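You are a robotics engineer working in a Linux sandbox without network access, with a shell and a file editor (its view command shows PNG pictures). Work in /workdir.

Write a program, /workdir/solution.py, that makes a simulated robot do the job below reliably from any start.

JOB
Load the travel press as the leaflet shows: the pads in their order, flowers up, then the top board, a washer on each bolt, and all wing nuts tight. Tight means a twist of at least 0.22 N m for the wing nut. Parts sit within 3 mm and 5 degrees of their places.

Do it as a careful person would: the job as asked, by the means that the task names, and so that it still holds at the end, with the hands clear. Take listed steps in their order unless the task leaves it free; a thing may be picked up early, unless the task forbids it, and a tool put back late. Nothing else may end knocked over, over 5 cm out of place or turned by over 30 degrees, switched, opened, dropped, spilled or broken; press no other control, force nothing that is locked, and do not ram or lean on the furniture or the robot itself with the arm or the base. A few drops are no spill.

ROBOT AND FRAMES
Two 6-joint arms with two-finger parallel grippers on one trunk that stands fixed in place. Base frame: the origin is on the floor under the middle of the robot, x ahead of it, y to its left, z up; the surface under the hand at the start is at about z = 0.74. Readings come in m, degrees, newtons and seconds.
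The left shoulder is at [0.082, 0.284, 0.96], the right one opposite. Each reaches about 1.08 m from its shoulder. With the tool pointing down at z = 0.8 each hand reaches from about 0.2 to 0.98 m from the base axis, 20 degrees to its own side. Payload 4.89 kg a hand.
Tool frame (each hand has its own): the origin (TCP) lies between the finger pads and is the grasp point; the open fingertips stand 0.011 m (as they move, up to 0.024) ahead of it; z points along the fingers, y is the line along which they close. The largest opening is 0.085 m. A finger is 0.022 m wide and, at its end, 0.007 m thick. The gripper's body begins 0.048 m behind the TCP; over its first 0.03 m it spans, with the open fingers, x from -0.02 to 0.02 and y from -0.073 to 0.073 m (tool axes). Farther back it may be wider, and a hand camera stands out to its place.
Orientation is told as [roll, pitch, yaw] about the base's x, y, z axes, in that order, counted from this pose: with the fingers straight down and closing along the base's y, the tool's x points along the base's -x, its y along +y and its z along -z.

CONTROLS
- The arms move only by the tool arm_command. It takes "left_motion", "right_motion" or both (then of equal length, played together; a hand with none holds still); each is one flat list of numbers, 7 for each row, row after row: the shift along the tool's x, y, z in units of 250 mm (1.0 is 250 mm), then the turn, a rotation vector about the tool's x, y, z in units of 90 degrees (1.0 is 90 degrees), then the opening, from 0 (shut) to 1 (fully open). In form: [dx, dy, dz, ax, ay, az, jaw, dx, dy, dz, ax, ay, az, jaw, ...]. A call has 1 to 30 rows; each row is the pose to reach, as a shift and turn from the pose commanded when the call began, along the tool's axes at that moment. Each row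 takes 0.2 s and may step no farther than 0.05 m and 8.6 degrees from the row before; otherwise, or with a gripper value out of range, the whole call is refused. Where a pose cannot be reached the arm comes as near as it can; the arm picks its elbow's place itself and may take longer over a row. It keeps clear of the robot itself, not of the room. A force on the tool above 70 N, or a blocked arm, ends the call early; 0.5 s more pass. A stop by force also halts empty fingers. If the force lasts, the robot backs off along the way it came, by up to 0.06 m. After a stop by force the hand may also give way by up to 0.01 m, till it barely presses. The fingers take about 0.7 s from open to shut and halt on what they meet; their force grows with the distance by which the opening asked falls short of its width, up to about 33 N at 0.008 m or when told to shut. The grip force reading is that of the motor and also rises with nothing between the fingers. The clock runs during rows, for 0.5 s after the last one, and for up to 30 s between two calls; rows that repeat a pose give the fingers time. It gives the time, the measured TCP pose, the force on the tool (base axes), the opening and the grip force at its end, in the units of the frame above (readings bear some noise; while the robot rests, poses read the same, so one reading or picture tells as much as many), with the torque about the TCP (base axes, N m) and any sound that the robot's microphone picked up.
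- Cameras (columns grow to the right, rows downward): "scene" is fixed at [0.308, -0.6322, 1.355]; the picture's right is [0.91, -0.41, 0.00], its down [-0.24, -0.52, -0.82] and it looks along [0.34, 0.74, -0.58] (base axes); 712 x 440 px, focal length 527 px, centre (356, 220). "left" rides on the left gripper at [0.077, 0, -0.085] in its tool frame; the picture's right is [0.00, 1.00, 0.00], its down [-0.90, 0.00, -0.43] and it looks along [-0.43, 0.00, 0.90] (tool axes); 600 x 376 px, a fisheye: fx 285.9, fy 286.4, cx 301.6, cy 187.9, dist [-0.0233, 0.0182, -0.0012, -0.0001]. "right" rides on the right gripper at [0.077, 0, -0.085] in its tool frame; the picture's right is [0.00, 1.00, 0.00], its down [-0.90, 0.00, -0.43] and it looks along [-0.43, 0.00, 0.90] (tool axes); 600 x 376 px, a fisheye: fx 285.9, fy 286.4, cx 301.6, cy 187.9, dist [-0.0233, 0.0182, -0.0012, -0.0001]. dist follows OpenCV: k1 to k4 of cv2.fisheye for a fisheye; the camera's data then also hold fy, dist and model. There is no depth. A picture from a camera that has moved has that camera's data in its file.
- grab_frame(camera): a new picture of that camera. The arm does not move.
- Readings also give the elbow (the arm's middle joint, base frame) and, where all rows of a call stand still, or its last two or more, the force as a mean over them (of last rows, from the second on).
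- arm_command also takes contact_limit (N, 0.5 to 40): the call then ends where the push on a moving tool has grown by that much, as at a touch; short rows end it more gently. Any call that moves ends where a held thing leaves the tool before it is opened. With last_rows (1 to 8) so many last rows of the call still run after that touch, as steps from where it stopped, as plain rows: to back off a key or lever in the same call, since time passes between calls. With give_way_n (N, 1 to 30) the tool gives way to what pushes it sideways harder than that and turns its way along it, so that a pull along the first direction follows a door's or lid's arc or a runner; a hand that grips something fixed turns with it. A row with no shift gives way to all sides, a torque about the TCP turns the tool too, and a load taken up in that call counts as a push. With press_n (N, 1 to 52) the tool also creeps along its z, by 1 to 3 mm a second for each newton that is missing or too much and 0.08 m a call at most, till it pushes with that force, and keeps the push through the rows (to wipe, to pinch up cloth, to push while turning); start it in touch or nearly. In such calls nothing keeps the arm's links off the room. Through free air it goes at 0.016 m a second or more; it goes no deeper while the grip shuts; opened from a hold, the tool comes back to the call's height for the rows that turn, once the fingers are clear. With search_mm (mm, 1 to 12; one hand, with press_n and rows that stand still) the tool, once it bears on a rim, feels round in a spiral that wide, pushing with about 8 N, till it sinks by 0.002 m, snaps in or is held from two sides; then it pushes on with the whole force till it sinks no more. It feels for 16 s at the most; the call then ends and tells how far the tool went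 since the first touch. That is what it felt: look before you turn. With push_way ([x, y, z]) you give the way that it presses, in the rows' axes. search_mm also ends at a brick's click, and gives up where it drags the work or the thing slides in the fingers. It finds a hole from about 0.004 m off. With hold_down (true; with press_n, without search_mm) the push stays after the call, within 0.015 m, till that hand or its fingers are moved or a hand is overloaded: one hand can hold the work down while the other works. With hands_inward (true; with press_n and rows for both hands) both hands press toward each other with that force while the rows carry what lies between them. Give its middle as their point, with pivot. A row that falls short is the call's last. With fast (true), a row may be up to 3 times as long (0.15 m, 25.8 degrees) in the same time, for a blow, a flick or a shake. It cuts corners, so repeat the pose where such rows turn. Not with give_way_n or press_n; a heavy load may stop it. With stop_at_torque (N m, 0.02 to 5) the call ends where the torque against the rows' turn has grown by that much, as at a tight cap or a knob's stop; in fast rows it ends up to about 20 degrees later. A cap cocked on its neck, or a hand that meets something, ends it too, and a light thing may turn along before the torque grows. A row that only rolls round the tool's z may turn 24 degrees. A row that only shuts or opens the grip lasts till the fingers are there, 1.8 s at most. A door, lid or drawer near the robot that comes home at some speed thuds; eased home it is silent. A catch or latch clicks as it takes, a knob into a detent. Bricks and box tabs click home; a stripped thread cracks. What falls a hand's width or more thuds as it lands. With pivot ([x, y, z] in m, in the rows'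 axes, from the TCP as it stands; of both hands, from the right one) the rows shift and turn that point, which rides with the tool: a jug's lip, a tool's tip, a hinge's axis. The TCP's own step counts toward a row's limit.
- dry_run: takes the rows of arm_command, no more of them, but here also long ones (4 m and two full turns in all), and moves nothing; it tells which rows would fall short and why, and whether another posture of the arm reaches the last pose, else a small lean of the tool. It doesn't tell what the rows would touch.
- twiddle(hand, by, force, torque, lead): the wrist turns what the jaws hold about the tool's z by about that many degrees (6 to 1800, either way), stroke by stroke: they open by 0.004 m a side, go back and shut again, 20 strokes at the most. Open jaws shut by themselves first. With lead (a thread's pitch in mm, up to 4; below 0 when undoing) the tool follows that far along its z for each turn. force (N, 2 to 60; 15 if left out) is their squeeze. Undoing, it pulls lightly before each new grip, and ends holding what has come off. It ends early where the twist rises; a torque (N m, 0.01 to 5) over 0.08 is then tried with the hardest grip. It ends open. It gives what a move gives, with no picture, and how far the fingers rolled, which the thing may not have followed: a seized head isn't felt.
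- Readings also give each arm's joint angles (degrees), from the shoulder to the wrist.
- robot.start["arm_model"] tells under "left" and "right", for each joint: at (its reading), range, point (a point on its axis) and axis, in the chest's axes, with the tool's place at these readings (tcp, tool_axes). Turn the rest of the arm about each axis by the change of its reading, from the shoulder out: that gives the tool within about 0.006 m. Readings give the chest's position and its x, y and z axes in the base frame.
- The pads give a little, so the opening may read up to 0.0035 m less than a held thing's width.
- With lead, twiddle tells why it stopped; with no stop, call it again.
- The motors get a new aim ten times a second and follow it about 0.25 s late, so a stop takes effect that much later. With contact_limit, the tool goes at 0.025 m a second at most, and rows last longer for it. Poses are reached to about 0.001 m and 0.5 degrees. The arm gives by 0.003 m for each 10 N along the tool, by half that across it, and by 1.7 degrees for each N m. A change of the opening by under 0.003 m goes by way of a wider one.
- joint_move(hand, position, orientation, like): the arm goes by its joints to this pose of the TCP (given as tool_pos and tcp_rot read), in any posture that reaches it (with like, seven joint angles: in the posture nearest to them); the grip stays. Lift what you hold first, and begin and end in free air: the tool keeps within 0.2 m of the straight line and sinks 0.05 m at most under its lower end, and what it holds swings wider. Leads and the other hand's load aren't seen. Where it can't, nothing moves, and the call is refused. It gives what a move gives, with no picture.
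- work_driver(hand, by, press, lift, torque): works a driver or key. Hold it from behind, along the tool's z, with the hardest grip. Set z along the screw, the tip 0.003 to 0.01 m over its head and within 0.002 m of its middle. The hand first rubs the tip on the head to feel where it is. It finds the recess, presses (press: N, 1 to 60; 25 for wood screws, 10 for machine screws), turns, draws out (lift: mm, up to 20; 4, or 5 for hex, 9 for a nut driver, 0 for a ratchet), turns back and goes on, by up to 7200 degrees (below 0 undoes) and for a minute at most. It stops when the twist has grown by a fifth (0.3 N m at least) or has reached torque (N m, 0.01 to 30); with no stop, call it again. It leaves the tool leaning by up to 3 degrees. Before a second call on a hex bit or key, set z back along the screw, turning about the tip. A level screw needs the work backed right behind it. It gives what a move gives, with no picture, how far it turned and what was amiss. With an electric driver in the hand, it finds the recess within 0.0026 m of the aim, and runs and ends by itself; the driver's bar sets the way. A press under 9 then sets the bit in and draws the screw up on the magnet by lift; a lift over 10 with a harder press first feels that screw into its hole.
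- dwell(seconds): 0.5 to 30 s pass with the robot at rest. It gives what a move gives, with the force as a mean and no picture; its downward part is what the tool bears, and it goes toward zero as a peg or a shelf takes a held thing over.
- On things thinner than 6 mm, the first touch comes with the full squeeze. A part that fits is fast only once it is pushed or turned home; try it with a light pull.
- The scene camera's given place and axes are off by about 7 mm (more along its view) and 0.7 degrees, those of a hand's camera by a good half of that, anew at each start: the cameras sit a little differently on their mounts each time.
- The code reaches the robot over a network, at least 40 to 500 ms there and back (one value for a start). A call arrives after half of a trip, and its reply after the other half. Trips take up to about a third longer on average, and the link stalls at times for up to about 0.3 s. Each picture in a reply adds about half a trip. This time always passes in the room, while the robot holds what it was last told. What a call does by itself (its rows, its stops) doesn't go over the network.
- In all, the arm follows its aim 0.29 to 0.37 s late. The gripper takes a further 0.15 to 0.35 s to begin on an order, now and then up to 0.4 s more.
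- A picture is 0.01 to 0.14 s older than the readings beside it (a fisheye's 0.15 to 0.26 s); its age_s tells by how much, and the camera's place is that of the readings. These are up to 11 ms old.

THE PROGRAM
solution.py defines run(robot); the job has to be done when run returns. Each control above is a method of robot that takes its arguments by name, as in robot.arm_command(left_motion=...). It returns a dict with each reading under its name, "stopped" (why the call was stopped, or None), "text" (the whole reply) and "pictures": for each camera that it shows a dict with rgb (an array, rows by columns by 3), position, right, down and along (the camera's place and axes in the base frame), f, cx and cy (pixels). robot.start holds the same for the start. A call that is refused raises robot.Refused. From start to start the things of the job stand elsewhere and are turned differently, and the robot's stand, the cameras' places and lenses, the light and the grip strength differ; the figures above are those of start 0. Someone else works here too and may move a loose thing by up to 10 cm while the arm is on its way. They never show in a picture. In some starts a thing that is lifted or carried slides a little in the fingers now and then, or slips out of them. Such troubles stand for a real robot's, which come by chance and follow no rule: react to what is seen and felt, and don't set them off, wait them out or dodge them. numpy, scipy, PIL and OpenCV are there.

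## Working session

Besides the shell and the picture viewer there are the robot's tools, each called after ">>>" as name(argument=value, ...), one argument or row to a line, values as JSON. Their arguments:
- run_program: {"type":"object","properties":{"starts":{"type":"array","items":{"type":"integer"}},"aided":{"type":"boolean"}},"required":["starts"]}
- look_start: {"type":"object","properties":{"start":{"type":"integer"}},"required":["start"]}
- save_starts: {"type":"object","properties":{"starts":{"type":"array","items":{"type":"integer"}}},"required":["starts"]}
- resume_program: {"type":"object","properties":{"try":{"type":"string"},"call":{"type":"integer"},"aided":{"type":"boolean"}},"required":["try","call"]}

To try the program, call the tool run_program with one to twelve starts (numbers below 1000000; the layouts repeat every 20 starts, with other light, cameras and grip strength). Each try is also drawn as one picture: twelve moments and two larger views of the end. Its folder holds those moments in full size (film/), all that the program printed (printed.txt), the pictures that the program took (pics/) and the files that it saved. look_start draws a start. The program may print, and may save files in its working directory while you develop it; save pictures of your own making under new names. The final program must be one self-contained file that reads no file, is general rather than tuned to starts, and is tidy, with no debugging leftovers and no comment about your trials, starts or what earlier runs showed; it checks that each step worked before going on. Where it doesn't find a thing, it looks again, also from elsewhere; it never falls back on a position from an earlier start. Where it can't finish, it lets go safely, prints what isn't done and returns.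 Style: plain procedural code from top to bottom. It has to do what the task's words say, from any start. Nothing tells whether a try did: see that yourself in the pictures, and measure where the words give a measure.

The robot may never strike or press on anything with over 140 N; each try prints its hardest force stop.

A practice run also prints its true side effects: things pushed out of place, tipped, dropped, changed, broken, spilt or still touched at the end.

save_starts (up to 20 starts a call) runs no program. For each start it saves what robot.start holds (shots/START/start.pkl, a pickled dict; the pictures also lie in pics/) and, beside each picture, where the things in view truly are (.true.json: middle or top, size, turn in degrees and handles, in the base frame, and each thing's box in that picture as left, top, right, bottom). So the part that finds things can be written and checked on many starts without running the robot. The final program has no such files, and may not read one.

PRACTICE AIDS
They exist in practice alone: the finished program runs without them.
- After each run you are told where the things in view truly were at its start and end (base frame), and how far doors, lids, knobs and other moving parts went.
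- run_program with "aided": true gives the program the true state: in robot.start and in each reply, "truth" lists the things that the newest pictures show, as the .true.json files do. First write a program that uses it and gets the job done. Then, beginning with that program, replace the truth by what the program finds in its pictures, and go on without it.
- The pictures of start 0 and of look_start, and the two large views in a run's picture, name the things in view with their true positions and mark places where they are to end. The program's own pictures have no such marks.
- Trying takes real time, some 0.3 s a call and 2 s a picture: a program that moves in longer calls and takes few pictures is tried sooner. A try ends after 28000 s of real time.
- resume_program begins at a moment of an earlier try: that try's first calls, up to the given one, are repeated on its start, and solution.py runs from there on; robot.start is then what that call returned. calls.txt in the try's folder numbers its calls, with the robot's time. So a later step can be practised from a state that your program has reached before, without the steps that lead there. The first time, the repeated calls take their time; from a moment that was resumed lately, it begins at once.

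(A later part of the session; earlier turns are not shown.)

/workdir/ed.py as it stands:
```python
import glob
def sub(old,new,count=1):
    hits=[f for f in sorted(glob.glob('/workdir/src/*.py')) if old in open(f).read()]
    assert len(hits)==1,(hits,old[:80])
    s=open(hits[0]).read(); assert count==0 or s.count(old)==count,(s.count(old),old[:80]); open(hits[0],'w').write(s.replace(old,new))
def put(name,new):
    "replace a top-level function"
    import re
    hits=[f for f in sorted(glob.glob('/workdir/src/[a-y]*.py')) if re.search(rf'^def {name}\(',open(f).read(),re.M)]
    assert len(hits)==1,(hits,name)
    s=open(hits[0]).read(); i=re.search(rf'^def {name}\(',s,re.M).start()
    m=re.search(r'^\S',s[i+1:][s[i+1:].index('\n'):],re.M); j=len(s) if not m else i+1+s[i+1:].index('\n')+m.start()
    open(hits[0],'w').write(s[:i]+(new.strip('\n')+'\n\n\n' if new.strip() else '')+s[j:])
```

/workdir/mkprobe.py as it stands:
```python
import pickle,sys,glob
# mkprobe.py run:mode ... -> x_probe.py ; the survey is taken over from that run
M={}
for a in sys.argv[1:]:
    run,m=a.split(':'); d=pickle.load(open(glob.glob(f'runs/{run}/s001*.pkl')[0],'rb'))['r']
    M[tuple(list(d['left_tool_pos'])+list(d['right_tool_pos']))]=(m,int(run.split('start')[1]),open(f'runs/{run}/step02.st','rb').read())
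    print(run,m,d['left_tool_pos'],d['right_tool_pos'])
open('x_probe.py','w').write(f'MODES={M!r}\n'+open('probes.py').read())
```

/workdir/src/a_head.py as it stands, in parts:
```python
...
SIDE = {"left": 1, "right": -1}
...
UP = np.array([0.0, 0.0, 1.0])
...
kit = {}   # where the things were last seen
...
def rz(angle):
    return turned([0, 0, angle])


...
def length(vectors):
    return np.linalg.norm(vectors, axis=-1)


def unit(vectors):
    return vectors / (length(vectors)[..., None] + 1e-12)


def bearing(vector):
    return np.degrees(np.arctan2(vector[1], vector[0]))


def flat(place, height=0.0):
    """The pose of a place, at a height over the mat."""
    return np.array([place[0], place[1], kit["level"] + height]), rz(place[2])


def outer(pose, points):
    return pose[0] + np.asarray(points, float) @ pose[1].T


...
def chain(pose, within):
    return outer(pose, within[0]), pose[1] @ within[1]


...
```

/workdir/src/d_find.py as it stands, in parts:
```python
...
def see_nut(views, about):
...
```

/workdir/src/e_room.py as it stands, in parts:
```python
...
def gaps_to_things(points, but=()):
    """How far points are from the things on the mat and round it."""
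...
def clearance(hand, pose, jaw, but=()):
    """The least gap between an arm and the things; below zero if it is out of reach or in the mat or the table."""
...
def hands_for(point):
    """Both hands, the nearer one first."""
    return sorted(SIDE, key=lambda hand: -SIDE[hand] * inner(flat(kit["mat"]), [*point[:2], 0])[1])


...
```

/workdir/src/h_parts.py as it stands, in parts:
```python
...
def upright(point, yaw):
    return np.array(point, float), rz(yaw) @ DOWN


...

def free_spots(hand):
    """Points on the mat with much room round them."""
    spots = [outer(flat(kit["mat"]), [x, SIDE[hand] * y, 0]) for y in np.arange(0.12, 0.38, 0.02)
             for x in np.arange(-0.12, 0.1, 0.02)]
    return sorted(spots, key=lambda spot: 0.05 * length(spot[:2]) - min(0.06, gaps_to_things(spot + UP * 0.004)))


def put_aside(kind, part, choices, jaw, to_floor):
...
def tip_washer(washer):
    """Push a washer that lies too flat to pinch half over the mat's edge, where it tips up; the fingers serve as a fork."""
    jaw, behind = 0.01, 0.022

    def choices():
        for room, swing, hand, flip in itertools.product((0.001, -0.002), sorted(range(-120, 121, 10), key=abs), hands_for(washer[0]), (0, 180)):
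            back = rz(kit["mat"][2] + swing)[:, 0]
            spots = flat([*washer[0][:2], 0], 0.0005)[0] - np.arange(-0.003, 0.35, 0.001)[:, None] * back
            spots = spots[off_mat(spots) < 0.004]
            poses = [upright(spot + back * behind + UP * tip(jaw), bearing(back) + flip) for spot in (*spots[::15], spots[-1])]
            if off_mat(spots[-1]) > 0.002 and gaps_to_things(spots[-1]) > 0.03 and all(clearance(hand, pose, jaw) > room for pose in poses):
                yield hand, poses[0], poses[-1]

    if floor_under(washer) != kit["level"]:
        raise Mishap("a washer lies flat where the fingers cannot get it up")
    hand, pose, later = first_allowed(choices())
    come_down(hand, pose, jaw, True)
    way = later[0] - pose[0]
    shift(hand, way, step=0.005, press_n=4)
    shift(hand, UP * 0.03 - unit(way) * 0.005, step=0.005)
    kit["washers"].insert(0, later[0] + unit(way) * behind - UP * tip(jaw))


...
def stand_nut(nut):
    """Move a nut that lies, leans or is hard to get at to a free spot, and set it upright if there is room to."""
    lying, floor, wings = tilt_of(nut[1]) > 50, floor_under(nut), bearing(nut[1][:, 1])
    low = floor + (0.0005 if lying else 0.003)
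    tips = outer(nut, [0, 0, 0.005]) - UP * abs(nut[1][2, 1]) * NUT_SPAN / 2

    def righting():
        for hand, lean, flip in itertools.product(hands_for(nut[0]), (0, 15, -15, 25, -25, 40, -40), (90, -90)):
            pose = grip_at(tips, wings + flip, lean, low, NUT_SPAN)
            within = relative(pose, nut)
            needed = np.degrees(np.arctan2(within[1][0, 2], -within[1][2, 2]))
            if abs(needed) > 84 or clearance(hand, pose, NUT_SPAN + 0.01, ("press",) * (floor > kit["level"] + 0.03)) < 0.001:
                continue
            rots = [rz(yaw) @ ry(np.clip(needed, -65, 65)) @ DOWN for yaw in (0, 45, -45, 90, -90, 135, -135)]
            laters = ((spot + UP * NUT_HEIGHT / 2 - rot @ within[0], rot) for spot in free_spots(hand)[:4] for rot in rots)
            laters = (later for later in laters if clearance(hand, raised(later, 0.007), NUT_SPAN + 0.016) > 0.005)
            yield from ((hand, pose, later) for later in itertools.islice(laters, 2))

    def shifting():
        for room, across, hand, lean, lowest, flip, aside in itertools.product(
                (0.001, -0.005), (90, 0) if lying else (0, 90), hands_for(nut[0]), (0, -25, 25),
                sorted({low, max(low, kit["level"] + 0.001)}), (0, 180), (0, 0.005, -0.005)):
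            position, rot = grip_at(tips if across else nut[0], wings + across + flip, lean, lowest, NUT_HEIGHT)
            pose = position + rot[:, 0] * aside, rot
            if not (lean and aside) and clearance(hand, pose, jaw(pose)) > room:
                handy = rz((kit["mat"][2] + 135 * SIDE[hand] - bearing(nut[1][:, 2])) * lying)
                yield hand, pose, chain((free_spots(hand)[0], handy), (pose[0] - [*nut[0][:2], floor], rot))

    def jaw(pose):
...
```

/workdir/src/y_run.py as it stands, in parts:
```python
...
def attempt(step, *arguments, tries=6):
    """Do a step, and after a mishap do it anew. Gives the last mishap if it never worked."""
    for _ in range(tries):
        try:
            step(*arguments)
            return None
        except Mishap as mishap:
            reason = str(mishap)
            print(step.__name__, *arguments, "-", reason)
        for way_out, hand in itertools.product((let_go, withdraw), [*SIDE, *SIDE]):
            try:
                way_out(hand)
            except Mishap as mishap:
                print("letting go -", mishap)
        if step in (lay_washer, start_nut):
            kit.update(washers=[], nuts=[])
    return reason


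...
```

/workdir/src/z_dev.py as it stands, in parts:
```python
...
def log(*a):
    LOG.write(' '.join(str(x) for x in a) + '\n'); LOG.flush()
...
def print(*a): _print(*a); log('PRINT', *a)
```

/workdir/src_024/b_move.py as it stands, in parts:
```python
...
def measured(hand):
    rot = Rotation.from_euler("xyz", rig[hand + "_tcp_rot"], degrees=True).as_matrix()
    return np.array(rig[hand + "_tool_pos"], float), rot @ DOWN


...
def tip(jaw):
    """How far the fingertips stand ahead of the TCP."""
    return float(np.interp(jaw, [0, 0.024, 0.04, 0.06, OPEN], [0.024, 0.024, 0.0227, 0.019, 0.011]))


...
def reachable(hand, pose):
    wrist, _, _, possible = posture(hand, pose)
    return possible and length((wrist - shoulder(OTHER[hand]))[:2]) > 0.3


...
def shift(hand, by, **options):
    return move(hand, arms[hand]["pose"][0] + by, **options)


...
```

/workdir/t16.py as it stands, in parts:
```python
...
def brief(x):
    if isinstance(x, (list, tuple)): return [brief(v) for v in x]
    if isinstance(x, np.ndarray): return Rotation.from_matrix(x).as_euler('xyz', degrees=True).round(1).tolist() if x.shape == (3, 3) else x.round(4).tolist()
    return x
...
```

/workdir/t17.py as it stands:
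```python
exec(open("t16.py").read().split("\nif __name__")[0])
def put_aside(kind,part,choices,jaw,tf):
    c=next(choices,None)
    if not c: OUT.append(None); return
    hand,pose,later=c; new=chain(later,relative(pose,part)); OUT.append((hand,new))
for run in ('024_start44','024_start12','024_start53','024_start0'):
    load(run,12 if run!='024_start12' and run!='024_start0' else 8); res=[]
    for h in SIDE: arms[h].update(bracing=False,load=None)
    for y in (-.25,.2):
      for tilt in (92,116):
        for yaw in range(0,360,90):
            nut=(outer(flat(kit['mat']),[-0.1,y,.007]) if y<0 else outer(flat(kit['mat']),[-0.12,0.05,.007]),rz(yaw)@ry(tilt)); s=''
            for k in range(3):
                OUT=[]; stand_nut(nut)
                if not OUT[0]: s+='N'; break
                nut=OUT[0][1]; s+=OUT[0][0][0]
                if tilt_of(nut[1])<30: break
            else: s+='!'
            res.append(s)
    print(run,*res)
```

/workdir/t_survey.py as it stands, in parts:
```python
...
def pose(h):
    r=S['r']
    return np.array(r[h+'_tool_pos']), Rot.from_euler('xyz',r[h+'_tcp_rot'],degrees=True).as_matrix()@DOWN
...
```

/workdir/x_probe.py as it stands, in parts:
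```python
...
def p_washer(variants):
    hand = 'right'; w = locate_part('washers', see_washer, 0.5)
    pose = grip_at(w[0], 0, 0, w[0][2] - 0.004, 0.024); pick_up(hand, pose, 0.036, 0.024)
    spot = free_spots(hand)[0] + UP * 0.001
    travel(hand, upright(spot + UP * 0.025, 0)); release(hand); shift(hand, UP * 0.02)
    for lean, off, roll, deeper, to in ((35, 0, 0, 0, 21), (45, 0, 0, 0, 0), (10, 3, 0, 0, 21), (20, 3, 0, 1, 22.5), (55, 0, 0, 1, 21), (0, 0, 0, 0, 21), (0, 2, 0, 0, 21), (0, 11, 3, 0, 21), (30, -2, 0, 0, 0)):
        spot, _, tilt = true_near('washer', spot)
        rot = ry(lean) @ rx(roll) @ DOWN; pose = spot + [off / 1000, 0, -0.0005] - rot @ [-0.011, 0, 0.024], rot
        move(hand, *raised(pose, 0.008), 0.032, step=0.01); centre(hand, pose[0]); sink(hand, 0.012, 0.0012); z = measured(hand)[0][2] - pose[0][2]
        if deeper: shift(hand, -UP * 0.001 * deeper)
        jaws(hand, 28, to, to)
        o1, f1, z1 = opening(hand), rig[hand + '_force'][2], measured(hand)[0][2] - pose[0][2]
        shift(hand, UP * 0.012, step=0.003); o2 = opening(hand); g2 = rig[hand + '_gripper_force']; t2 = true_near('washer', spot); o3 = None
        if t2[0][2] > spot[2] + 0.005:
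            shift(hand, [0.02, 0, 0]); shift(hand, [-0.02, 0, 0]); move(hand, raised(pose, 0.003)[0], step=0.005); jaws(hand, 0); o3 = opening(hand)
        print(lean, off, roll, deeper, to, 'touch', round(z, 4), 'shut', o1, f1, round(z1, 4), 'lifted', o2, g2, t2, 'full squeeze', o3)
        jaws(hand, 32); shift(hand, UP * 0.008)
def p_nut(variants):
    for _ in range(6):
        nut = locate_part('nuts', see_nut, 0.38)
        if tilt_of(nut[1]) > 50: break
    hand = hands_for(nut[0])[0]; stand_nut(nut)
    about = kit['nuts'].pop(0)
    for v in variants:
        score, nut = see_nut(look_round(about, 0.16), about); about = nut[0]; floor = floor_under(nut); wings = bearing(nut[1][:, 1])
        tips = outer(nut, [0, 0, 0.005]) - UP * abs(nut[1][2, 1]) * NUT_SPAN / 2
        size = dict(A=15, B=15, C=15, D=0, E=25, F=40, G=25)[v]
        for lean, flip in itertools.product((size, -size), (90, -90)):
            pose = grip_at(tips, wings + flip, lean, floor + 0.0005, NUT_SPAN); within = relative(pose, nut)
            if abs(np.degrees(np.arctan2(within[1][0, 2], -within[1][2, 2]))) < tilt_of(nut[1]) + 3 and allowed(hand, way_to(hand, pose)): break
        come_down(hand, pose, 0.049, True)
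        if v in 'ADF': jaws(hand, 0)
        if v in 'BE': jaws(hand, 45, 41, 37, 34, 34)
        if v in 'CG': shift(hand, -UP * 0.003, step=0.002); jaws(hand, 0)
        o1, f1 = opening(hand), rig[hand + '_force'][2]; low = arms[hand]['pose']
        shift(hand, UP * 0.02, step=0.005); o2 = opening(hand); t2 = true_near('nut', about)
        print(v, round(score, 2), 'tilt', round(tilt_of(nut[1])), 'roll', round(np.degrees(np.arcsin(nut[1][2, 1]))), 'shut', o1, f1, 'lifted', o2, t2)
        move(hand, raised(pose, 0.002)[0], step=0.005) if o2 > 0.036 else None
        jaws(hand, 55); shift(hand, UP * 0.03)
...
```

```bash
cd /workdir && cat > e45.py <<'E'
from ed import *
put('free_spots','''
def free_spots(hand):
    """Points on the mat with much room round them that a hand can reach."""
    spots = [outer(flat(kit["mat"]), [x, y, 0]) for y in np.arange(-0.36, 0.38, 0.02) for x in np.arange(-0.12, 0.1, 0.02)]
    spots = np.array([spot for spot in spots if all(reachable(hand, upright(spot + UP * 0.03, yaw)) for yaw in (-60, 60))])
    return spots[np.argsort(0.05 * length(spots[:, :2]) - np.minimum(0.06, gaps_to_things(spots + UP * 0.004)))]
''')
sub('''                handy = rz((kit["mat"][2] + 135 * SIDE[hand] - bearing(nut[1][:, 2])) * lying)
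                yield hand, pose, chain((free_spots(hand)[0], handy), (pose[0] - [*nut[0][:2], floor], rot))
''','''                spot = spots[hand][0]
                handy = rz((kit["mat"][2] + 135 * SIDE[hands_for(spot)[0]] - bearing(nut[1][:, 2])) * lying)
                yield hand, pose, chain((spot, handy), (pose[0] - [*nut[0][:2], floor], rot))
''')
sub('for spot in free_spots(hand)[:4] for rot','for spot in spots[hand][:4] for rot')
sub('''NUT_SPAN / 2

    def righting''','''NUT_SPAN / 2
    spots = {hand: free_spots(hand) for hand in SIDE}

    def righting''')
sub('"""Move a nut that lies, leans or is hard to get at to a free spot, and set it upright if there is room to."""','"""Move a nut that lies, leans or is hard to get at to a free spot: upright if there is room, else turned toward a hand."""')
E
python e45.py; python t17.py;  python mkprobe.py 024_start0:wdrop-5 024_start3:wdrop-5 024_start53:ndrop-5 024_start44:ndrop-5 && python mk.py extra=x_probe.py
```

```text
024_start44 rr r rr r rr rr rr r r lr l lr lr lr l lr
024_start12 r r r rr r r r rr l lr l lr lr lr lr lr
024_start53 rl rl r r rl rl r r ll ll l l ll ll l l
024_start0 r r r rr l r r rr r N l N lr N l N
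024_start0 wdrop-5 [0.5645, 0.3673, 1.0534] [0.5476, -0.12, 1.0732]
024_start3 wdrop-5 [0.5387, 0.1554, 1.0902] [0.6703, -0.3576, 1.0337]
024_start53 ndrop-5 [0.5441, 0.3054, 1.0542] [0.6987, -0.2936, 0.996]
024_start44 ndrop-5 [0.5669, 0.4732, 1.0869] [0.5572, -0.062, 1.0803]
1988 lines
unused: ['__doc__', 'p_drop', 'p_ndrop', 'p_nut', 'p_washer', 'p_wdrop']
```

>>> run_program(
  starts=[0,3,53,44],
  aided=true,
)

```text
start 0: the program ran to its end; ended at 386 s after 284 calls; force stops 0; side effects: travel press nut2 on the floor; picture: runs/029_start0/film.png
truly, at the start (base frame, m): green blotting pad middle [0.727, 0.3, 0.775], turned -87.0 degrees; yellow blotting pad middle [0.57, 0.455, 0.775], turned -94.0 degrees; pink blotting pad middle [0.727, 0.455, 0.775], turned -88.0 degrees; blue blotting pad middle [0.57, 0.3, 0.775], turned -92.0 degrees; white blotting pad middle [0.727, -0.215, 0.775], turned -86.0 degrees; travel press top middle [0.72, -0.055, 0.765], turned -90.0 degrees; washer middle [0.598, -0.02, 0.758], turned -90.0 degrees; washer middle [0.598, -0.086, 0.758], turned -90.0 degrees; washer middle [0.598, -0.152, 0.758], turned -90.0 degrees; washer middle [0.598, -0.218, 0.758], turned -90.0 degrees; wing nut middle [0.519, 0.16, 0.759], turned 35.0 degrees; wing nut middle [0.667, -0.298, 0.759], turned 136.0 degrees; wing nut middle [0.483, -0.082, 0.75], turned -114.0 degrees; wing nut middle [0.503, 0.031, 0.759], turned -100.0 degrees; travel press work board middle [0.652, 0.12, 0.756], turned -90.0 degrees; travel press base middle [0.652, 0.12, 0.777], turned -90.0 degrees
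truly, at the end (base frame, m): green blotting pad middle [0.687, 0.28, 0.775], turned -95.0 degrees; yellow blotting pad middle [0.555, 0.455, 0.775], turned -102.0 degrees; pink blotting pad middle [0.709, 0.433, 0.775], turned -96.0 degrees; blue blotting pad middle [0.533, 0.302, 0.775], turned -100.0 degrees; white blotting pad middle [0.617, -0.23, 0.775], turned -94.0 degrees; travel press top middle [0.631, -0.07, 0.765], turned -98.0 degrees; washer middle [0.517, -0.019, 0.758], turned -98.0 degrees; washer middle [0.508, -0.084, 0.758], turned -98.0 degrees; washer middle [0.499, -0.15, 0.758], turned -98.0 degrees; washer middle [0.49, -0.197, 0.75], turned -179.0 degrees; wing nut middle [0.463, 0.17, 0.759], turned 27.0 degrees; wing nut middle [0.547, -0.304, 0.759], turned 128.0 degrees; wing nut middle [-0.062, -0.602, 0.01], turned -22.0 degrees; wing nut middle [0.429, 0.045, 0.759], turned -107.0 degrees; travel press base middle [0.589, 0.112, 0.777], turned -98.0 degrees; travel press work board middle [0.589, 0.112, 0.756], turned -98.0 degrees
holding [0.0001 0.     0.0195]
dropped (array([ 0.603, -0.208,  0.755]), -90.0, 28)
holding [0.0001 0.     0.0196]
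dropped (array([ 0.576, -0.241,  0.75 ]), 179.0, 0)
holding [-0.0002 -0.      0.0198]
dropped (array([ 0.617, -0.199,  0.75 ]), -165.0, 0)
MISHAP no hand finds room to take it
MISHAP the washer does not stay on its strip

start 3: the program ran to its end; ended at 329 s after 227 calls; force stops 0; side effects: none; picture: runs/029_start3/film.png
truly, at the start (base frame, m): green blotting pad middle [0.677, 0.2, 0.775], turned -87.0 degrees; yellow blotting pad middle [0.52, 0.355, 0.775], turned -94.0 degrees; pink blotting pad middle [0.677, 0.355, 0.775], turned -88.0 degrees; blue blotting pad middle [0.52, 0.2, 0.775], turned -92.0 degrees; white blotting pad middle [0.677, -0.315, 0.775], turned -86.0 degrees; travel press top middle [0.67, -0.155, 0.765], turned -90.0 degrees; washer middle [0.548, -0.12, 0.758], turned -90.0 degrees; washer middle [0.548, -0.186, 0.758], turned -90.0 degrees; washer middle [0.548, -0.252, 0.758], turned -90.0 degrees; washer middle [0.548, -0.318, 0.758], turned -90.0 degrees; wing nut middle [0.617, -0.248, 0.759], turned -176.0 degrees; wing nut middle [0.478, -0.32, 0.759], turned -113.0 degrees; wing nut middle [0.542, -0.072, 0.759], turned 0.0 degrees; wing nut middle [0.477, -0.073, 0.759], turned -120.0 degrees; travel press base middle [0.602, 0.02, 0.777], turned -90.0 degrees; travel press work board middle [0.602, 0.02, 0.756], turned -90.0 degrees
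truly, at the end (base frame, m): green blotting pad middle [0.677, 0.2, 0.775], turned -87.0 degrees; yellow blotting pad middle [0.52, 0.355, 0.775], turned -94.0 degrees; pink blotting pad middle [0.677, 0.355, 0.775], turned -88.0 degrees; blue blotting pad middle [0.52, 0.2, 0.775], turned -92.0 degrees; white blotting pad middle [0.677, -0.315, 0.775], turned -86.0 degrees; travel press top middle [0.67, -0.155, 0.765], turned -90.0 degrees; washer middle [0.548, -0.12, 0.758], turned -90.0 degrees; washer middle [0.546, -0.167, 0.75], turned 154.0 degrees; washer middle [0.548, -0.252, 0.758], turned -90.0 degrees; washer middle [0.548, -0.318, 0.758], turned -90.0 degrees; wing nut middle [0.617, -0.248, 0.759], turned -176.0 degrees; wing nut middle [0.478, -0.32, 0.759], turned -113.0 degrees; wing nut middle [0.542, -0.072, 0.759], turned 0.0 degrees; wing nut middle [0.477, -0.073, 0.759], turned -120.0 degrees; travel press base middle [0.602, 0.02, 0.777], turned -90.0 degrees; travel press work board middle [0.602, 0.02, 0.756], turned -90.0 degrees
holding [0.0003 0.     0.0194]
dropped (array([ 0.532, -0.208,  0.75 ]), -90.0, 0)
holding [0.0005 0.     0.0196]
dropped (array([ 0.551, -0.198,  0.755]), 85.0, 24)
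holding [ 0.0002 -0.      0.0198]
dropped (array([ 0.545, -0.174,  0.755]), 172.0, 25)
holding [-0.0002 -0.      0.0199]
dropped (array([ 0.558, -0.199,  0.754]), 74.0, 23)
holding [-0.0006 -0.      0.02  ]
dropped (array([ 0.546, -0.167,  0.75 ]), 154.0, 0)

start 53: the program ran to its end; ended at 232 s after 137 calls; force stops 0; side effects: none; picture: runs/029_start53/film.png
truly, at the start (base frame, m): green blotting pad middle [0.62, 0.267, 0.775], turned -42.0 degrees; yellow blotting pad middle [0.4, 0.265, 0.775], turned -49.0 degrees; pink blotting pad middle [0.511, 0.376, 0.775], turned -43.0 degrees; blue blotting pad middle [0.509, 0.156, 0.775], turned -47.0 degrees; white blotting pad middle [0.984, -0.098, 0.775], turned -41.0 degrees; travel press top middle [0.866, 0.011, 0.765], turned -45.0 degrees; washer middle [0.755, -0.051, 0.758], turned -45.0 degrees; washer middle [0.802, -0.098, 0.758], turned -45.0 degrees; washer middle [0.849, -0.144, 0.758], turned -45.0 degrees; washer middle [0.895, -0.191, 0.758], turned -45.0 degrees; wing nut middle [0.895, -0.303, 0.759], turned -52.0 degrees; wing nut middle [1.012, -0.212, 0.75], turned 45.0 degrees; wing nut middle [0.74, -0.213, 0.747], turned -71.0 degrees; wing nut middle [0.931, -0.228, 0.759], turned 144.0 degrees; travel press leaflet middle [0.83, 0.385, 0.873], turned -37.0 degrees; travel press work board middle [0.694, 0.086, 0.756], turned -45.0 degrees
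truly, at the end (base frame, m): green blotting pad middle [0.62, 0.267, 0.775], turned -42.0 degrees; yellow blotting pad middle [0.4, 0.265, 0.775], turned -49.0 degrees; pink blotting pad middle [0.511, 0.376, 0.775], turned -43.0 degrees; blue blotting pad middle [0.509, 0.156, 0.775], turned -47.0 degrees; white blotting pad middle [0.984, -0.098, 0.775], turned -41.0 degrees; travel press top middle [0.866, 0.011, 0.765], turned -45.0 degrees; washer middle [0.755, -0.051, 0.758], turned -45.0 degrees; washer middle [0.802, -0.098, 0.758], turned -45.0 degrees; washer middle [0.849, -0.144, 0.758], turned -45.0 degrees; washer middle [0.895, -0.191, 0.758], turned -45.0 degrees; wing nut middle [0.556, 0.081, 0.759], turned -35.0 degrees; wing nut middle [1.012, -0.212, 0.75], turned 45.0 degrees; wing nut middle [0.74, -0.213, 0.747], turned -71.0 degrees; wing nut middle [0.931, -0.228, 0.759], turned 144.0 degrees; travel press work board middle [0.694, 0.086, 0.756], turned -45.0 degrees; travel press base middle [0.694, 0.086, 0.777], turned -45.0 degrees
holding [ 0.0004 -0.      0.0189]
dropped (array([ 0.766, -0.146,  0.759]), -64.0, 0)
MISHAP the right arm fell short
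holding [-0.0003  0.      0.0191]
dropped (array([0.557, 0.032, 0.759]), -38.0, 0)
holding [-0.0006  0.      0.0191]
dropped (array([ 0.655, -0.066,  0.759]), -52.0, 0)
holding [-0.0004 -0.      0.0187]
dropped (array([0.556, 0.081, 0.759]), -35.0, 0)

start 44: the program ran to its end; ended at 232 s after 105 calls; force stops 0; side effects: none; picture: runs/029_start44/film.png
truly, at the start (base frame, m): green blotting pad middle [0.677, 0.35, 0.775], turned -87.0 degrees; yellow blotting pad middle [0.52, 0.505, 0.775], turned -94.0 degrees; pink blotting pad middle [0.677, 0.505, 0.775], turned -88.0 degrees; blue blotting pad middle [0.52, 0.35, 0.775], turned -92.0 degrees; white blotting pad middle [0.677, -0.165, 0.775], turned -86.0 degrees; travel press top middle [0.67, -0.005, 0.765], turned -90.0 degrees; washer middle [0.548, 0.03, 0.758], turned -90.0 degrees; washer middle [0.548, -0.036, 0.758], turned -90.0 degrees; washer middle [0.548, -0.102, 0.758], turned -90.0 degrees; washer middle [0.548, -0.168, 0.758], turned -90.0 degrees; wing nut middle [0.431, -0.061, 0.75], turned -63.0 degrees; wing nut middle [0.413, 0.09, 0.75], turned 105.0 degrees; wing nut middle [0.496, 0.049, 0.759], turned 115.0 degrees; wing nut middle [0.489, -0.028, 0.759], turned 132.0 degrees; travel press base middle [0.602, 0.17, 0.777], turned -90.0 degrees; travel press work board middle [0.602, 0.17, 0.756], turned -90.0 degrees
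truly, at the end (base frame, m): green blotting pad middle [0.677, 0.35, 0.775], turned -87.0 degrees; yellow blotting pad middle [0.52, 0.505, 0.775], turned -94.0 degrees; pink blotting pad middle [0.677, 0.505, 0.775], turned -88.0 degrees; blue blotting pad middle [0.52, 0.35, 0.775], turned -92.0 degrees; white blotting pad middle [0.677, -0.165, 0.775], turned -86.0 degrees; travel press top middle [0.67, -0.005, 0.765], turned -90.0 degrees; washer middle [0.548, 0.03, 0.758], turned -90.0 degrees; washer middle [0.548, -0.036, 0.758], turned -90.0 degrees; washer middle [0.548, -0.102, 0.758], turned -90.0 degrees; washer middle [0.548, -0.168, 0.758], turned -90.0 degrees; wing nut middle [0.431, -0.061, 0.75], turned -63.0 degrees; wing nut middle [0.413, 0.09, 0.75], turned 105.0 degrees; wing nut middle [0.525, 0.074, 0.759], turned 80.0 degrees; wing nut middle [0.489, -0.028, 0.759], turned 132.0 degrees; travel press base middle [0.602, 0.17, 0.777], turned -90.0 degrees; travel press work board middle [0.602, 0.17, 0.756], turned -90.0 degrees
holding [ 0.0006 -0.      0.0189]
dropped (array([ 0.484, -0.12 ,  0.759]), 65.0, 0)
holding [ 0.0001 -0.      0.019 ]
dropped (array([0.473, 0.214, 0.759]), 151.0, 0)
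holding [ 0.     -0.      0.0186]
dropped (array([ 0.571, -0.06 ,  0.759]), 49.0, 0)
holding [-0.0004 -0.      0.0238]
dropped (array([ 0.506, -0.136,  0.759]), 111.0, 0)
holding [ 0.0006 -0.      0.0184]
dropped (array([0.525, 0.074, 0.759]), 80.0, 0)
```

```bash
cd /workdir && grep -n 'work\[\|board\[\|work \[' runs/029_start0/log.txt | cut -c1-330 | head; grep 'tip_washer\|PRINT\|see_washer' runs/029_start0/log.txt | grep -v 'travel\|DRY\|centre' | cut -c1-250 | sed 's/p_wdrop\/take_washer//' | head -50; grep -B3 'fell short' runs/029_start53/log.txt | cut -c1-300
```

```text
110:150 214.4 p_wdrop/take_washer/tip_washer r [512.4,-198.0,773.6] [0.0,0.0,0.3] [5.9,1.6,2.9] T 0.05 o 9.7 0.1 >> heard: thud | green[688,280,775]-95,0 yello[555,455,775]-102,0 pink[709,434,775]-96,0 blue[533,302,775]-100,0 white[618,-230,775]-94,0 top[632,-70,765]-98,0 washe[518,-19,758]-98,0 washe[509,-85,758]-98,0 washe[500
   = see_washer [0.9239, [[0.5981, -0.2177, 0.7574], [-0.5, -1.1, 0.0]]]  0.7s
PRINT holding [0.0001 0.     0.0195]
PRINT dropped (array([ 0.603, -0.208,  0.755]), -90.0, 28)
   = see_washer [0.8108, [[0.6027, -0.2077, 0.7553], [-27.0, -2.1, -3.8]]]  0.7s
   = see_washer [0.913, [[0.5968, -0.2186, 0.7579], [-0.2, -0.6, 0.0]]]  0.6s
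PRINT holding [0.0001 0.     0.0196]
PRINT dropped (array([ 0.576, -0.241,  0.75 ]), 179.0, 0)
   = see_washer [0.9769, [[0.5761, -0.2408, 0.7496], [-0.6, -0.1, 86.3]]]  0.8s
81 111.5 /tip_washer/come_down/sink r [601.6,-240.7,777.4] [0.0,-0.1,-0.2] [0.0,0.8,0.8] T -0.02 o 9.8 0.1  
82 113.4 /tip_washer/come_down/sink r [601.3,-240.9,773.3] [0.0,-0.1,-0.2] [0.6,-0.9,0.3] T -0.01 o 9.8 0.1 >> TOUCH 
83 118.1 /tip_washer r [512.3,-240.6,773.1] [0.0,-0.3,-0.2] [2.9,0.8,5.5] T 0.0 o 9.8 0.0  | washe[483,-241,746]-174,25
84 120.3 /tip_washer r [515.6,-240.6,802.4] [0.0,-0.1,-0.2] [0.2,-0.3,-0.2] T 0.01 o 9.8 0.0  
   = see_washer [0.9325, [[0.4835, -0.2404, 0.7458], [-3.4, -24.3, 7.3]]]  0.7s
   = see_washer [0.9087, [[0.5992, -0.2178, 0.7576], [-0.2, -1.1, 0.0]]]  0.7s
PRINT holding [-0.0002 -0.      0.0198]
PRINT dropped (array([ 0.617, -0.199,  0.75 ]), -165.0, 0)
   = see_washer [0.975, [[0.6169, -0.1983, 0.7493], [0.1, -0.4, 0.0]]]  0.6s
147 205.1 /tip_washer/come_down/sink r [641.2,-197.5,777.2] [0.0,0.5,0.2] [-0.6,0.7,0.3] T 0.0 o 9.7 0.1  
149 208.1 /tip_washer/come_down/sink r [641.4,-198.1,773.2] [0.0,0.5,0.1] [0.7,0.0,0.4] T 0.0 o 9.7 0.1 >> TOUCH 
150 214.4 /tip_washer r [512.4,-198.0,773.6] [0.0,0.0,0.3] [5.9,1.6,2.9] T 0.05 o 9.7 0.1 >> heard: thud | green[688,280,775]-95,0 yello[555,455,775]-102,0 pink[709,434,775]-96,0 blue[533,302,775]-100,0 white[618,-230,775]-94,0 top
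151 216.6 /tip_washer r [515.1,-199.3,802.1] [0.0,0.3,0.1] [-0.3,0.0,-0.9] T 0.0 o 9.7 0.1  | green[687,280,775]-95,0 pink[709,433,775]-96,0 white[617,-230,775]-94,0 washe[517,-19,758]-98,0 washe[508,-85,758]-98,0 washe[490,-197,75
   = see_washer [0.9366, [[0.49, -0.1964, 0.75], [-0.7, -0.5, 0.0]]]  0.8s
167 235.9 /tip_washer/come_down/sink r [515.2,-196.4,777.8] [0.0,0.4,-0.2] [0.5,0.6,0.2] T -0.01 o 9.5 0.1  
168 237.8 /tip_washer/come_down/sink r [514.4,-196.0,773.2] [0.0,0.4,-0.2] [-1.1,-0.3,0.6] T -0.01 o 9.5 0.0 >> TOUCH 
169 238.8 /tip_washer r [511.5,-196.3,773.3] [0.0,0.2,-0.2] [1.5,0.1,2.0] T 0.04 o 9.5 0.0  
170 241.1 /tip_washer r [515.4,-196.3,803.0] [0.0,0.4,-0.2] [0.2,-0.4,0.0] T 0.01 o 9.5 0.1  | washe[499,-150,758]-98,0
   = see_washer [0.9246, [[0.4897, -0.1965, 0.7501], [-0.6, -0.0, 0.0]]]  0.6s
PRINT MISHAP no hand finds room to take it
   = see_washer [0.9579, [[0.4899, -0.1965, 0.7499], [0.2, 0.4, 97.7]]]  0.9s
200 277.1 /tip_washer/come_down/sink r [515.4,-196.6,776.8] [0.1,0.0,-0.1] [0.7,0.0,-0.4] T 0.01 o 10.1 0.1  
201 279.1 /tip_washer/come_down/sink r [515.9,-197.2,773.4] [0.0,0.0,-0.1] [0.1,1.0,0.9] T 0.01 o 10.1 0.1 >> TOUCH 
202 280.1 /tip_washer r [511.8,-197.2,773.4] [0.0,-0.1,0.0] [1.1,0.2,2.9] T -0.02 o 10.1 0.1  
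203 282.4 /tip_washer r [516.9,-197.0,801.3] [0.1,0.0,-0.1] [0.4,0.8,0.4] T -0.01 o 10.1 0.1  
   = see_washer [0.9597, [[0.4898, -0.1965, 0.7497], [-0.3, 0.3, 125.8]]]  0.9s
220 302.9 /tip_washer/come_down/sink r [514.8,-196.4,777.4] [-0.1,0.1,-0.1] [0.6,0.2,-0.3] T 0.0 o 10.3 0.0  
221 305.0 /tip_washer/come_down/sink r [515.0,-196.2,773.5] [-0.1,0.1,-0.1] [0.9,-0.8,0.5] T -0.01 o 10.3 0.1 >> TOUCH 
222 306.1 /tip_washer r [511.5,-196.2,773.2] [0.0,0.0,-0.1] [0.9,0.4,2.2] T -0.03 o 10.3 1.2  
223 308.4 /tip_washer r [516.6,-195.4,802.7] [-0.1,0.1,-0.1] [0.4,0.8,-0.5] T 0.02 o 10.3 0.1  
   = see_washer [0.9453, [[0.4898, -0.1963, 0.7497], [-0.6, 0.9, 118.0]]]  0.8s
240 328.6 /tip_washer/come_down/sink r [515.7,-196.0,777.1] [0.1,0.3,0.0] [0.1,-0.7,0.2] T -0.02 o 9.6 0.1  
241 330.4 /tip_washer/come_down/sink r [515.6,-196.2,773.3] [0.0,0.3,0.0] [-0.4,0.3,-0.8] T 0.05 o 9.6 0.1 >> TOUCH 
242 331.4 /tip_washer r [512.2,-196.2,773.4] [0.0,0.2,0.0] [1.7,-0.2,2.2] T 0.01 o 10.1 0.3  
243 333.7 /tip_washer r [516.2,-196.3,801.9] [0.1,0.3,0.0] [0.9,0.8,0.2] T 0.03 o 9.7 0.0  
   = see_washer [0.937, [[0.4899, -0.1964, 0.7499], [-0.3, -0.9, 0.0]]]  0.7s
259 352.8 /tip_washer/come_down/sink r [515.0,-196.3,777.0] [-0.1,-0.1,0.0] [0.4,-0.1,0.1] T -0.01 o 9.6 0.1  
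260 354.8 /tip_washer/come_down/sink r [514.5,-197.2,773.3] [-0.1,0.0,0.0] [0.4,0.1,0.6] T -0.01 o 9.6 0.0 >> TOUCH 
261 355.9 /tip_washer r [511.7,-197.0,773.2] [-0.1,-0.1,0.0] [1.2,0.6,2.5] T 0.01 o 9.6 0.1  
262 358.1 /tip_washer r [515.3,-197.5,802.4] [-0.1,-0.1,0.0] [0.2,0.3,-0.2] T -0.03 o 9.6 0.1  | top[631,-70,765]-98,0 washe[508,-84,758]-98,0
   = see_washer [0.9412, [[0.4899, -0.1964, 0.7495], [-0.1, -0.8, 0.0]]]  0.7s
279 378.4 /tip_washer/come_down/sink r [515.2,-195.2,777.2] [0.2,0.2,0.0] [0.2,0.3,0.2] T 0.01 o 9.5 0.1  
27 DRY p_ndrop/take_nut/locate_part/look_round/look_near/look/allowed right hand would fall short: row 1 (row 1: joint 3 at its end (1 is at the shoulder); short by 0.022 m and 0.0 degrees; another posture of the arm reaches the last pose)
28 DRY p_ndrop/take_nut/locate_part/look_round/look_near/look/allowed left hand would fall short: row 13, 14, 15, 16 (row 13: the arm would meet the other arm; short by 0.044 m and 6.0 degrees; no clear posture reaches the last pose from here; it does with the tool turned by [-6.0, -13.0, 3.0] degre
29 46.4 p_ndrop/take_nut/locate_part/look_round/look_near/look/allowed/make_room/steer r [777.2,-139.6,872.2] [0.1,31.2,26.3] [0.0,0.2,-0.3] T 0.0 o 48.8 0.1 >> right hand out of reach, approached as far as the arm can: row 2 (row 2: joint 3 at its end (1 is at the shoul 
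PRINT MISHAP the right arm fell short
```

```bash
cd /workdir && cat > jumps.py <<'E'
import sys,glob,re,numpy as np
# things that show up somewhere new while no hand is near them
for f in sorted(sum((glob.glob(f'runs/{a}*/log.txt') for a in sys.argv[1:]),[])):
    seen={};hands={};step=0;out=[]
    for l in open(f):
        if l.startswith('STEP'): step=int(l.split()[1])
        m=re.search(r' ([lr]) (\[[-\d.,]+\]) \[',l); prev=list(hands.values())
        if m: hands[m[1]]=np.array(eval(m[2]))
        for n,p,y in re.findall(r'([a-z]+)(\[[-\d,]+\])(-?\d+),\d+',l):
            p=np.array(eval(p)); old=seen.setdefault(n,[])
            if old and (step>1 or n not in('wing','washe')) and min(np.linalg.norm(p-o) for o in old)>12 and min([np.linalg.norm(p-h) for h in list(hands.values())+prev]+[999])>(110 if n not in ('wing','washe') else 60): out.append(f'{step}:{n}{p.tolist()}')
            old.append(p)
    if out: print(f.split('/')[1],*out[:6])
E
python jumps.py 01 02
```

```text
015_start12 14:wing[594, -307, 748]
015_start13 2:blue[502, 144, 775]
015_start19 12:wing[555, 263, 755] 12:wing[701, 192, 755]
016_start13 2:green[538, 181, 779] 2:blue[506, 133, 775]
018_start22 15:wing[290, -380, 750]
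018_start33 2:blue[501, 144, 775]
021_start13 4:pink[550, 355, 772]
021_start9 2:pink[626, 443, 778]
024_start0 8:washe[601, -256, 750]
024_start12 8:washe[527, -178, 750]
024_start44 13:wing[489, -99, 759]
026_start3 1:green[607, -118, 772]
026_start44 1:green[615, 75, 783]
026_start6 1:green[620, 110, 785]
```

```bash
cd /workdir && cat > e46.py <<'E'
from ed import *
sub('''        for room, swing, hand, flip in itertools.product((0.001, -0.002), sorted(range(-120, 121, 10), key=abs), hands_for(washer[0]), (0, 180)):
''','''        for swing, hand, flip in itertools.product(sorted(range(-120, 121, 5), key=abs), hands_for(washer[0]), (0, 180)):
''')
sub('all(clearance(hand, pose, jaw) > room for pose in poses)','all(clearance(hand, pose, jaw) > 0 for pose in poses)')
sub('''    shift(hand, way, step=0.005, press_n=4)
    shift(hand, UP * 0.03 - unit(way) * 0.005, step=0.005)
    kit["washers"].insert(0, later[0] + unit(way) * behind - UP * tip(jaw))
''','''    shift(hand, way, step=0.005, contact_limit=3)
    kit["washers"].insert(0, measured(hand)[0] + unit(way) * behind - UP * tip(jaw))
    shift(hand, UP * 0.03 - unit(way) * 0.005, step=0.005)
''')
sub('''        except Mishap as mishap:
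            reason = str(mishap)''','''        except (Mishap, ValueError, IndexError, cv2.error) as mishap:
            reason = str(mishap)''')
E
python e46.py; cat > t18.py <<'E'
exec(open("t16.py").read().split("\nif __name__")[0])
G=lambda n:glob.glob(f'runs/024_start53/s{n:03d}*')[0]
for a in (122,125,140):
    vs=[V(G(n)) for n in range(a,a+3)]; about=kit['nuts'][0]
    t=time.time(); print(a,about,brief(see_nut(vs,about)),round(time.time()-t))
E
python t18.py
```

```text
122 [0.61 0.45 0.75] [0.2312287539243698, [[0.6187, 0.4594, 0.7454], [173.2, 69.9, -84.1]]] 8
125 [ 0.75 -0.21  0.75] [0.46314436197280884, [[0.7516, -0.2113, 0.7528], [41.2, -6.2, -36.6]]] 13
140 [ 0.75 -0.21  0.75] [0.479097843170166, [[0.7516, -0.2115, 0.7533], [41.2, -6.0, -36.1]]] 13
```

```bash
cd /workdir && cp -r src src_030 && python mk.py && wc -l solution.py src/* && cat mk.py
```

```text
1882 lines
unused: ['__doc__']
  1881 solution.py
   163 src/a_head.py
   262 src/b_move.py
   134 src/c_cam.py
   229 src/d_find.py
   134 src/e_room.py
   166 src/f_survey.py
   195 src/g_pads.py
   467 src/h_parts.py
    63 src/y_run.py
    66 src/z_dev.py
  3760 total
import sys,glob
# mk.py [final] | [last=N] [resume=path.st]
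o=dict(a.split('=') if '=' in a else (a,1) for a in sys.argv[1:])
s=''.join(open(f).read() for f in sorted(glob.glob('/workdir/src/[a-y]_*.py')))
res=[]
for r in o['resume'].split(',') if 'resume' in o else []:
    run,n=r.split(':'); c=[l.split()[-1] for l in open(f'/workdir/runs/{run}/log.txt') if l.startswith(f'STEP {n} ')][0]
    print(run,n,'call',c); res.append(open(f'/workdir/runs/{run}/step{int(n):02d}.st','rb').read())
if 'final' not in o:
    s+=open('/workdir/src/z_dev.py').read()+f"LAST={o.get('last',99)}\nRESUME={res!r}\n"
    if 'extra' in o: s+=open(o['extra']).read()
open('/workdir/solution.py','w').write(s); compile(s,'s','exec'); print(len(s.split('\n')),'lines')
import dis,builtins,types,re
def walk(c):
    yield c
    for k in c.co_consts:
        if isinstance(k,types.CodeType): yield from walk(k)
top=compile(s,'s','exec'); known={i.argval for i in dis.get_instructions(top) if i.opname in('STORE_NAME','STORE_GLOBAL')}; used=set()
for c in walk(top):
    for i in dis.get_instructions(c):
        if i.opname in('LOAD_GLOBAL','LOAD_NAME'):
            used.add(i.argval)
            if i.argval not in known and not hasattr(builtins,i.argval): print('UNDEFINED',i.argval,'in',c.co_name)
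print('unused:',sorted(known-used-{'run','copy','traceback'}))
```

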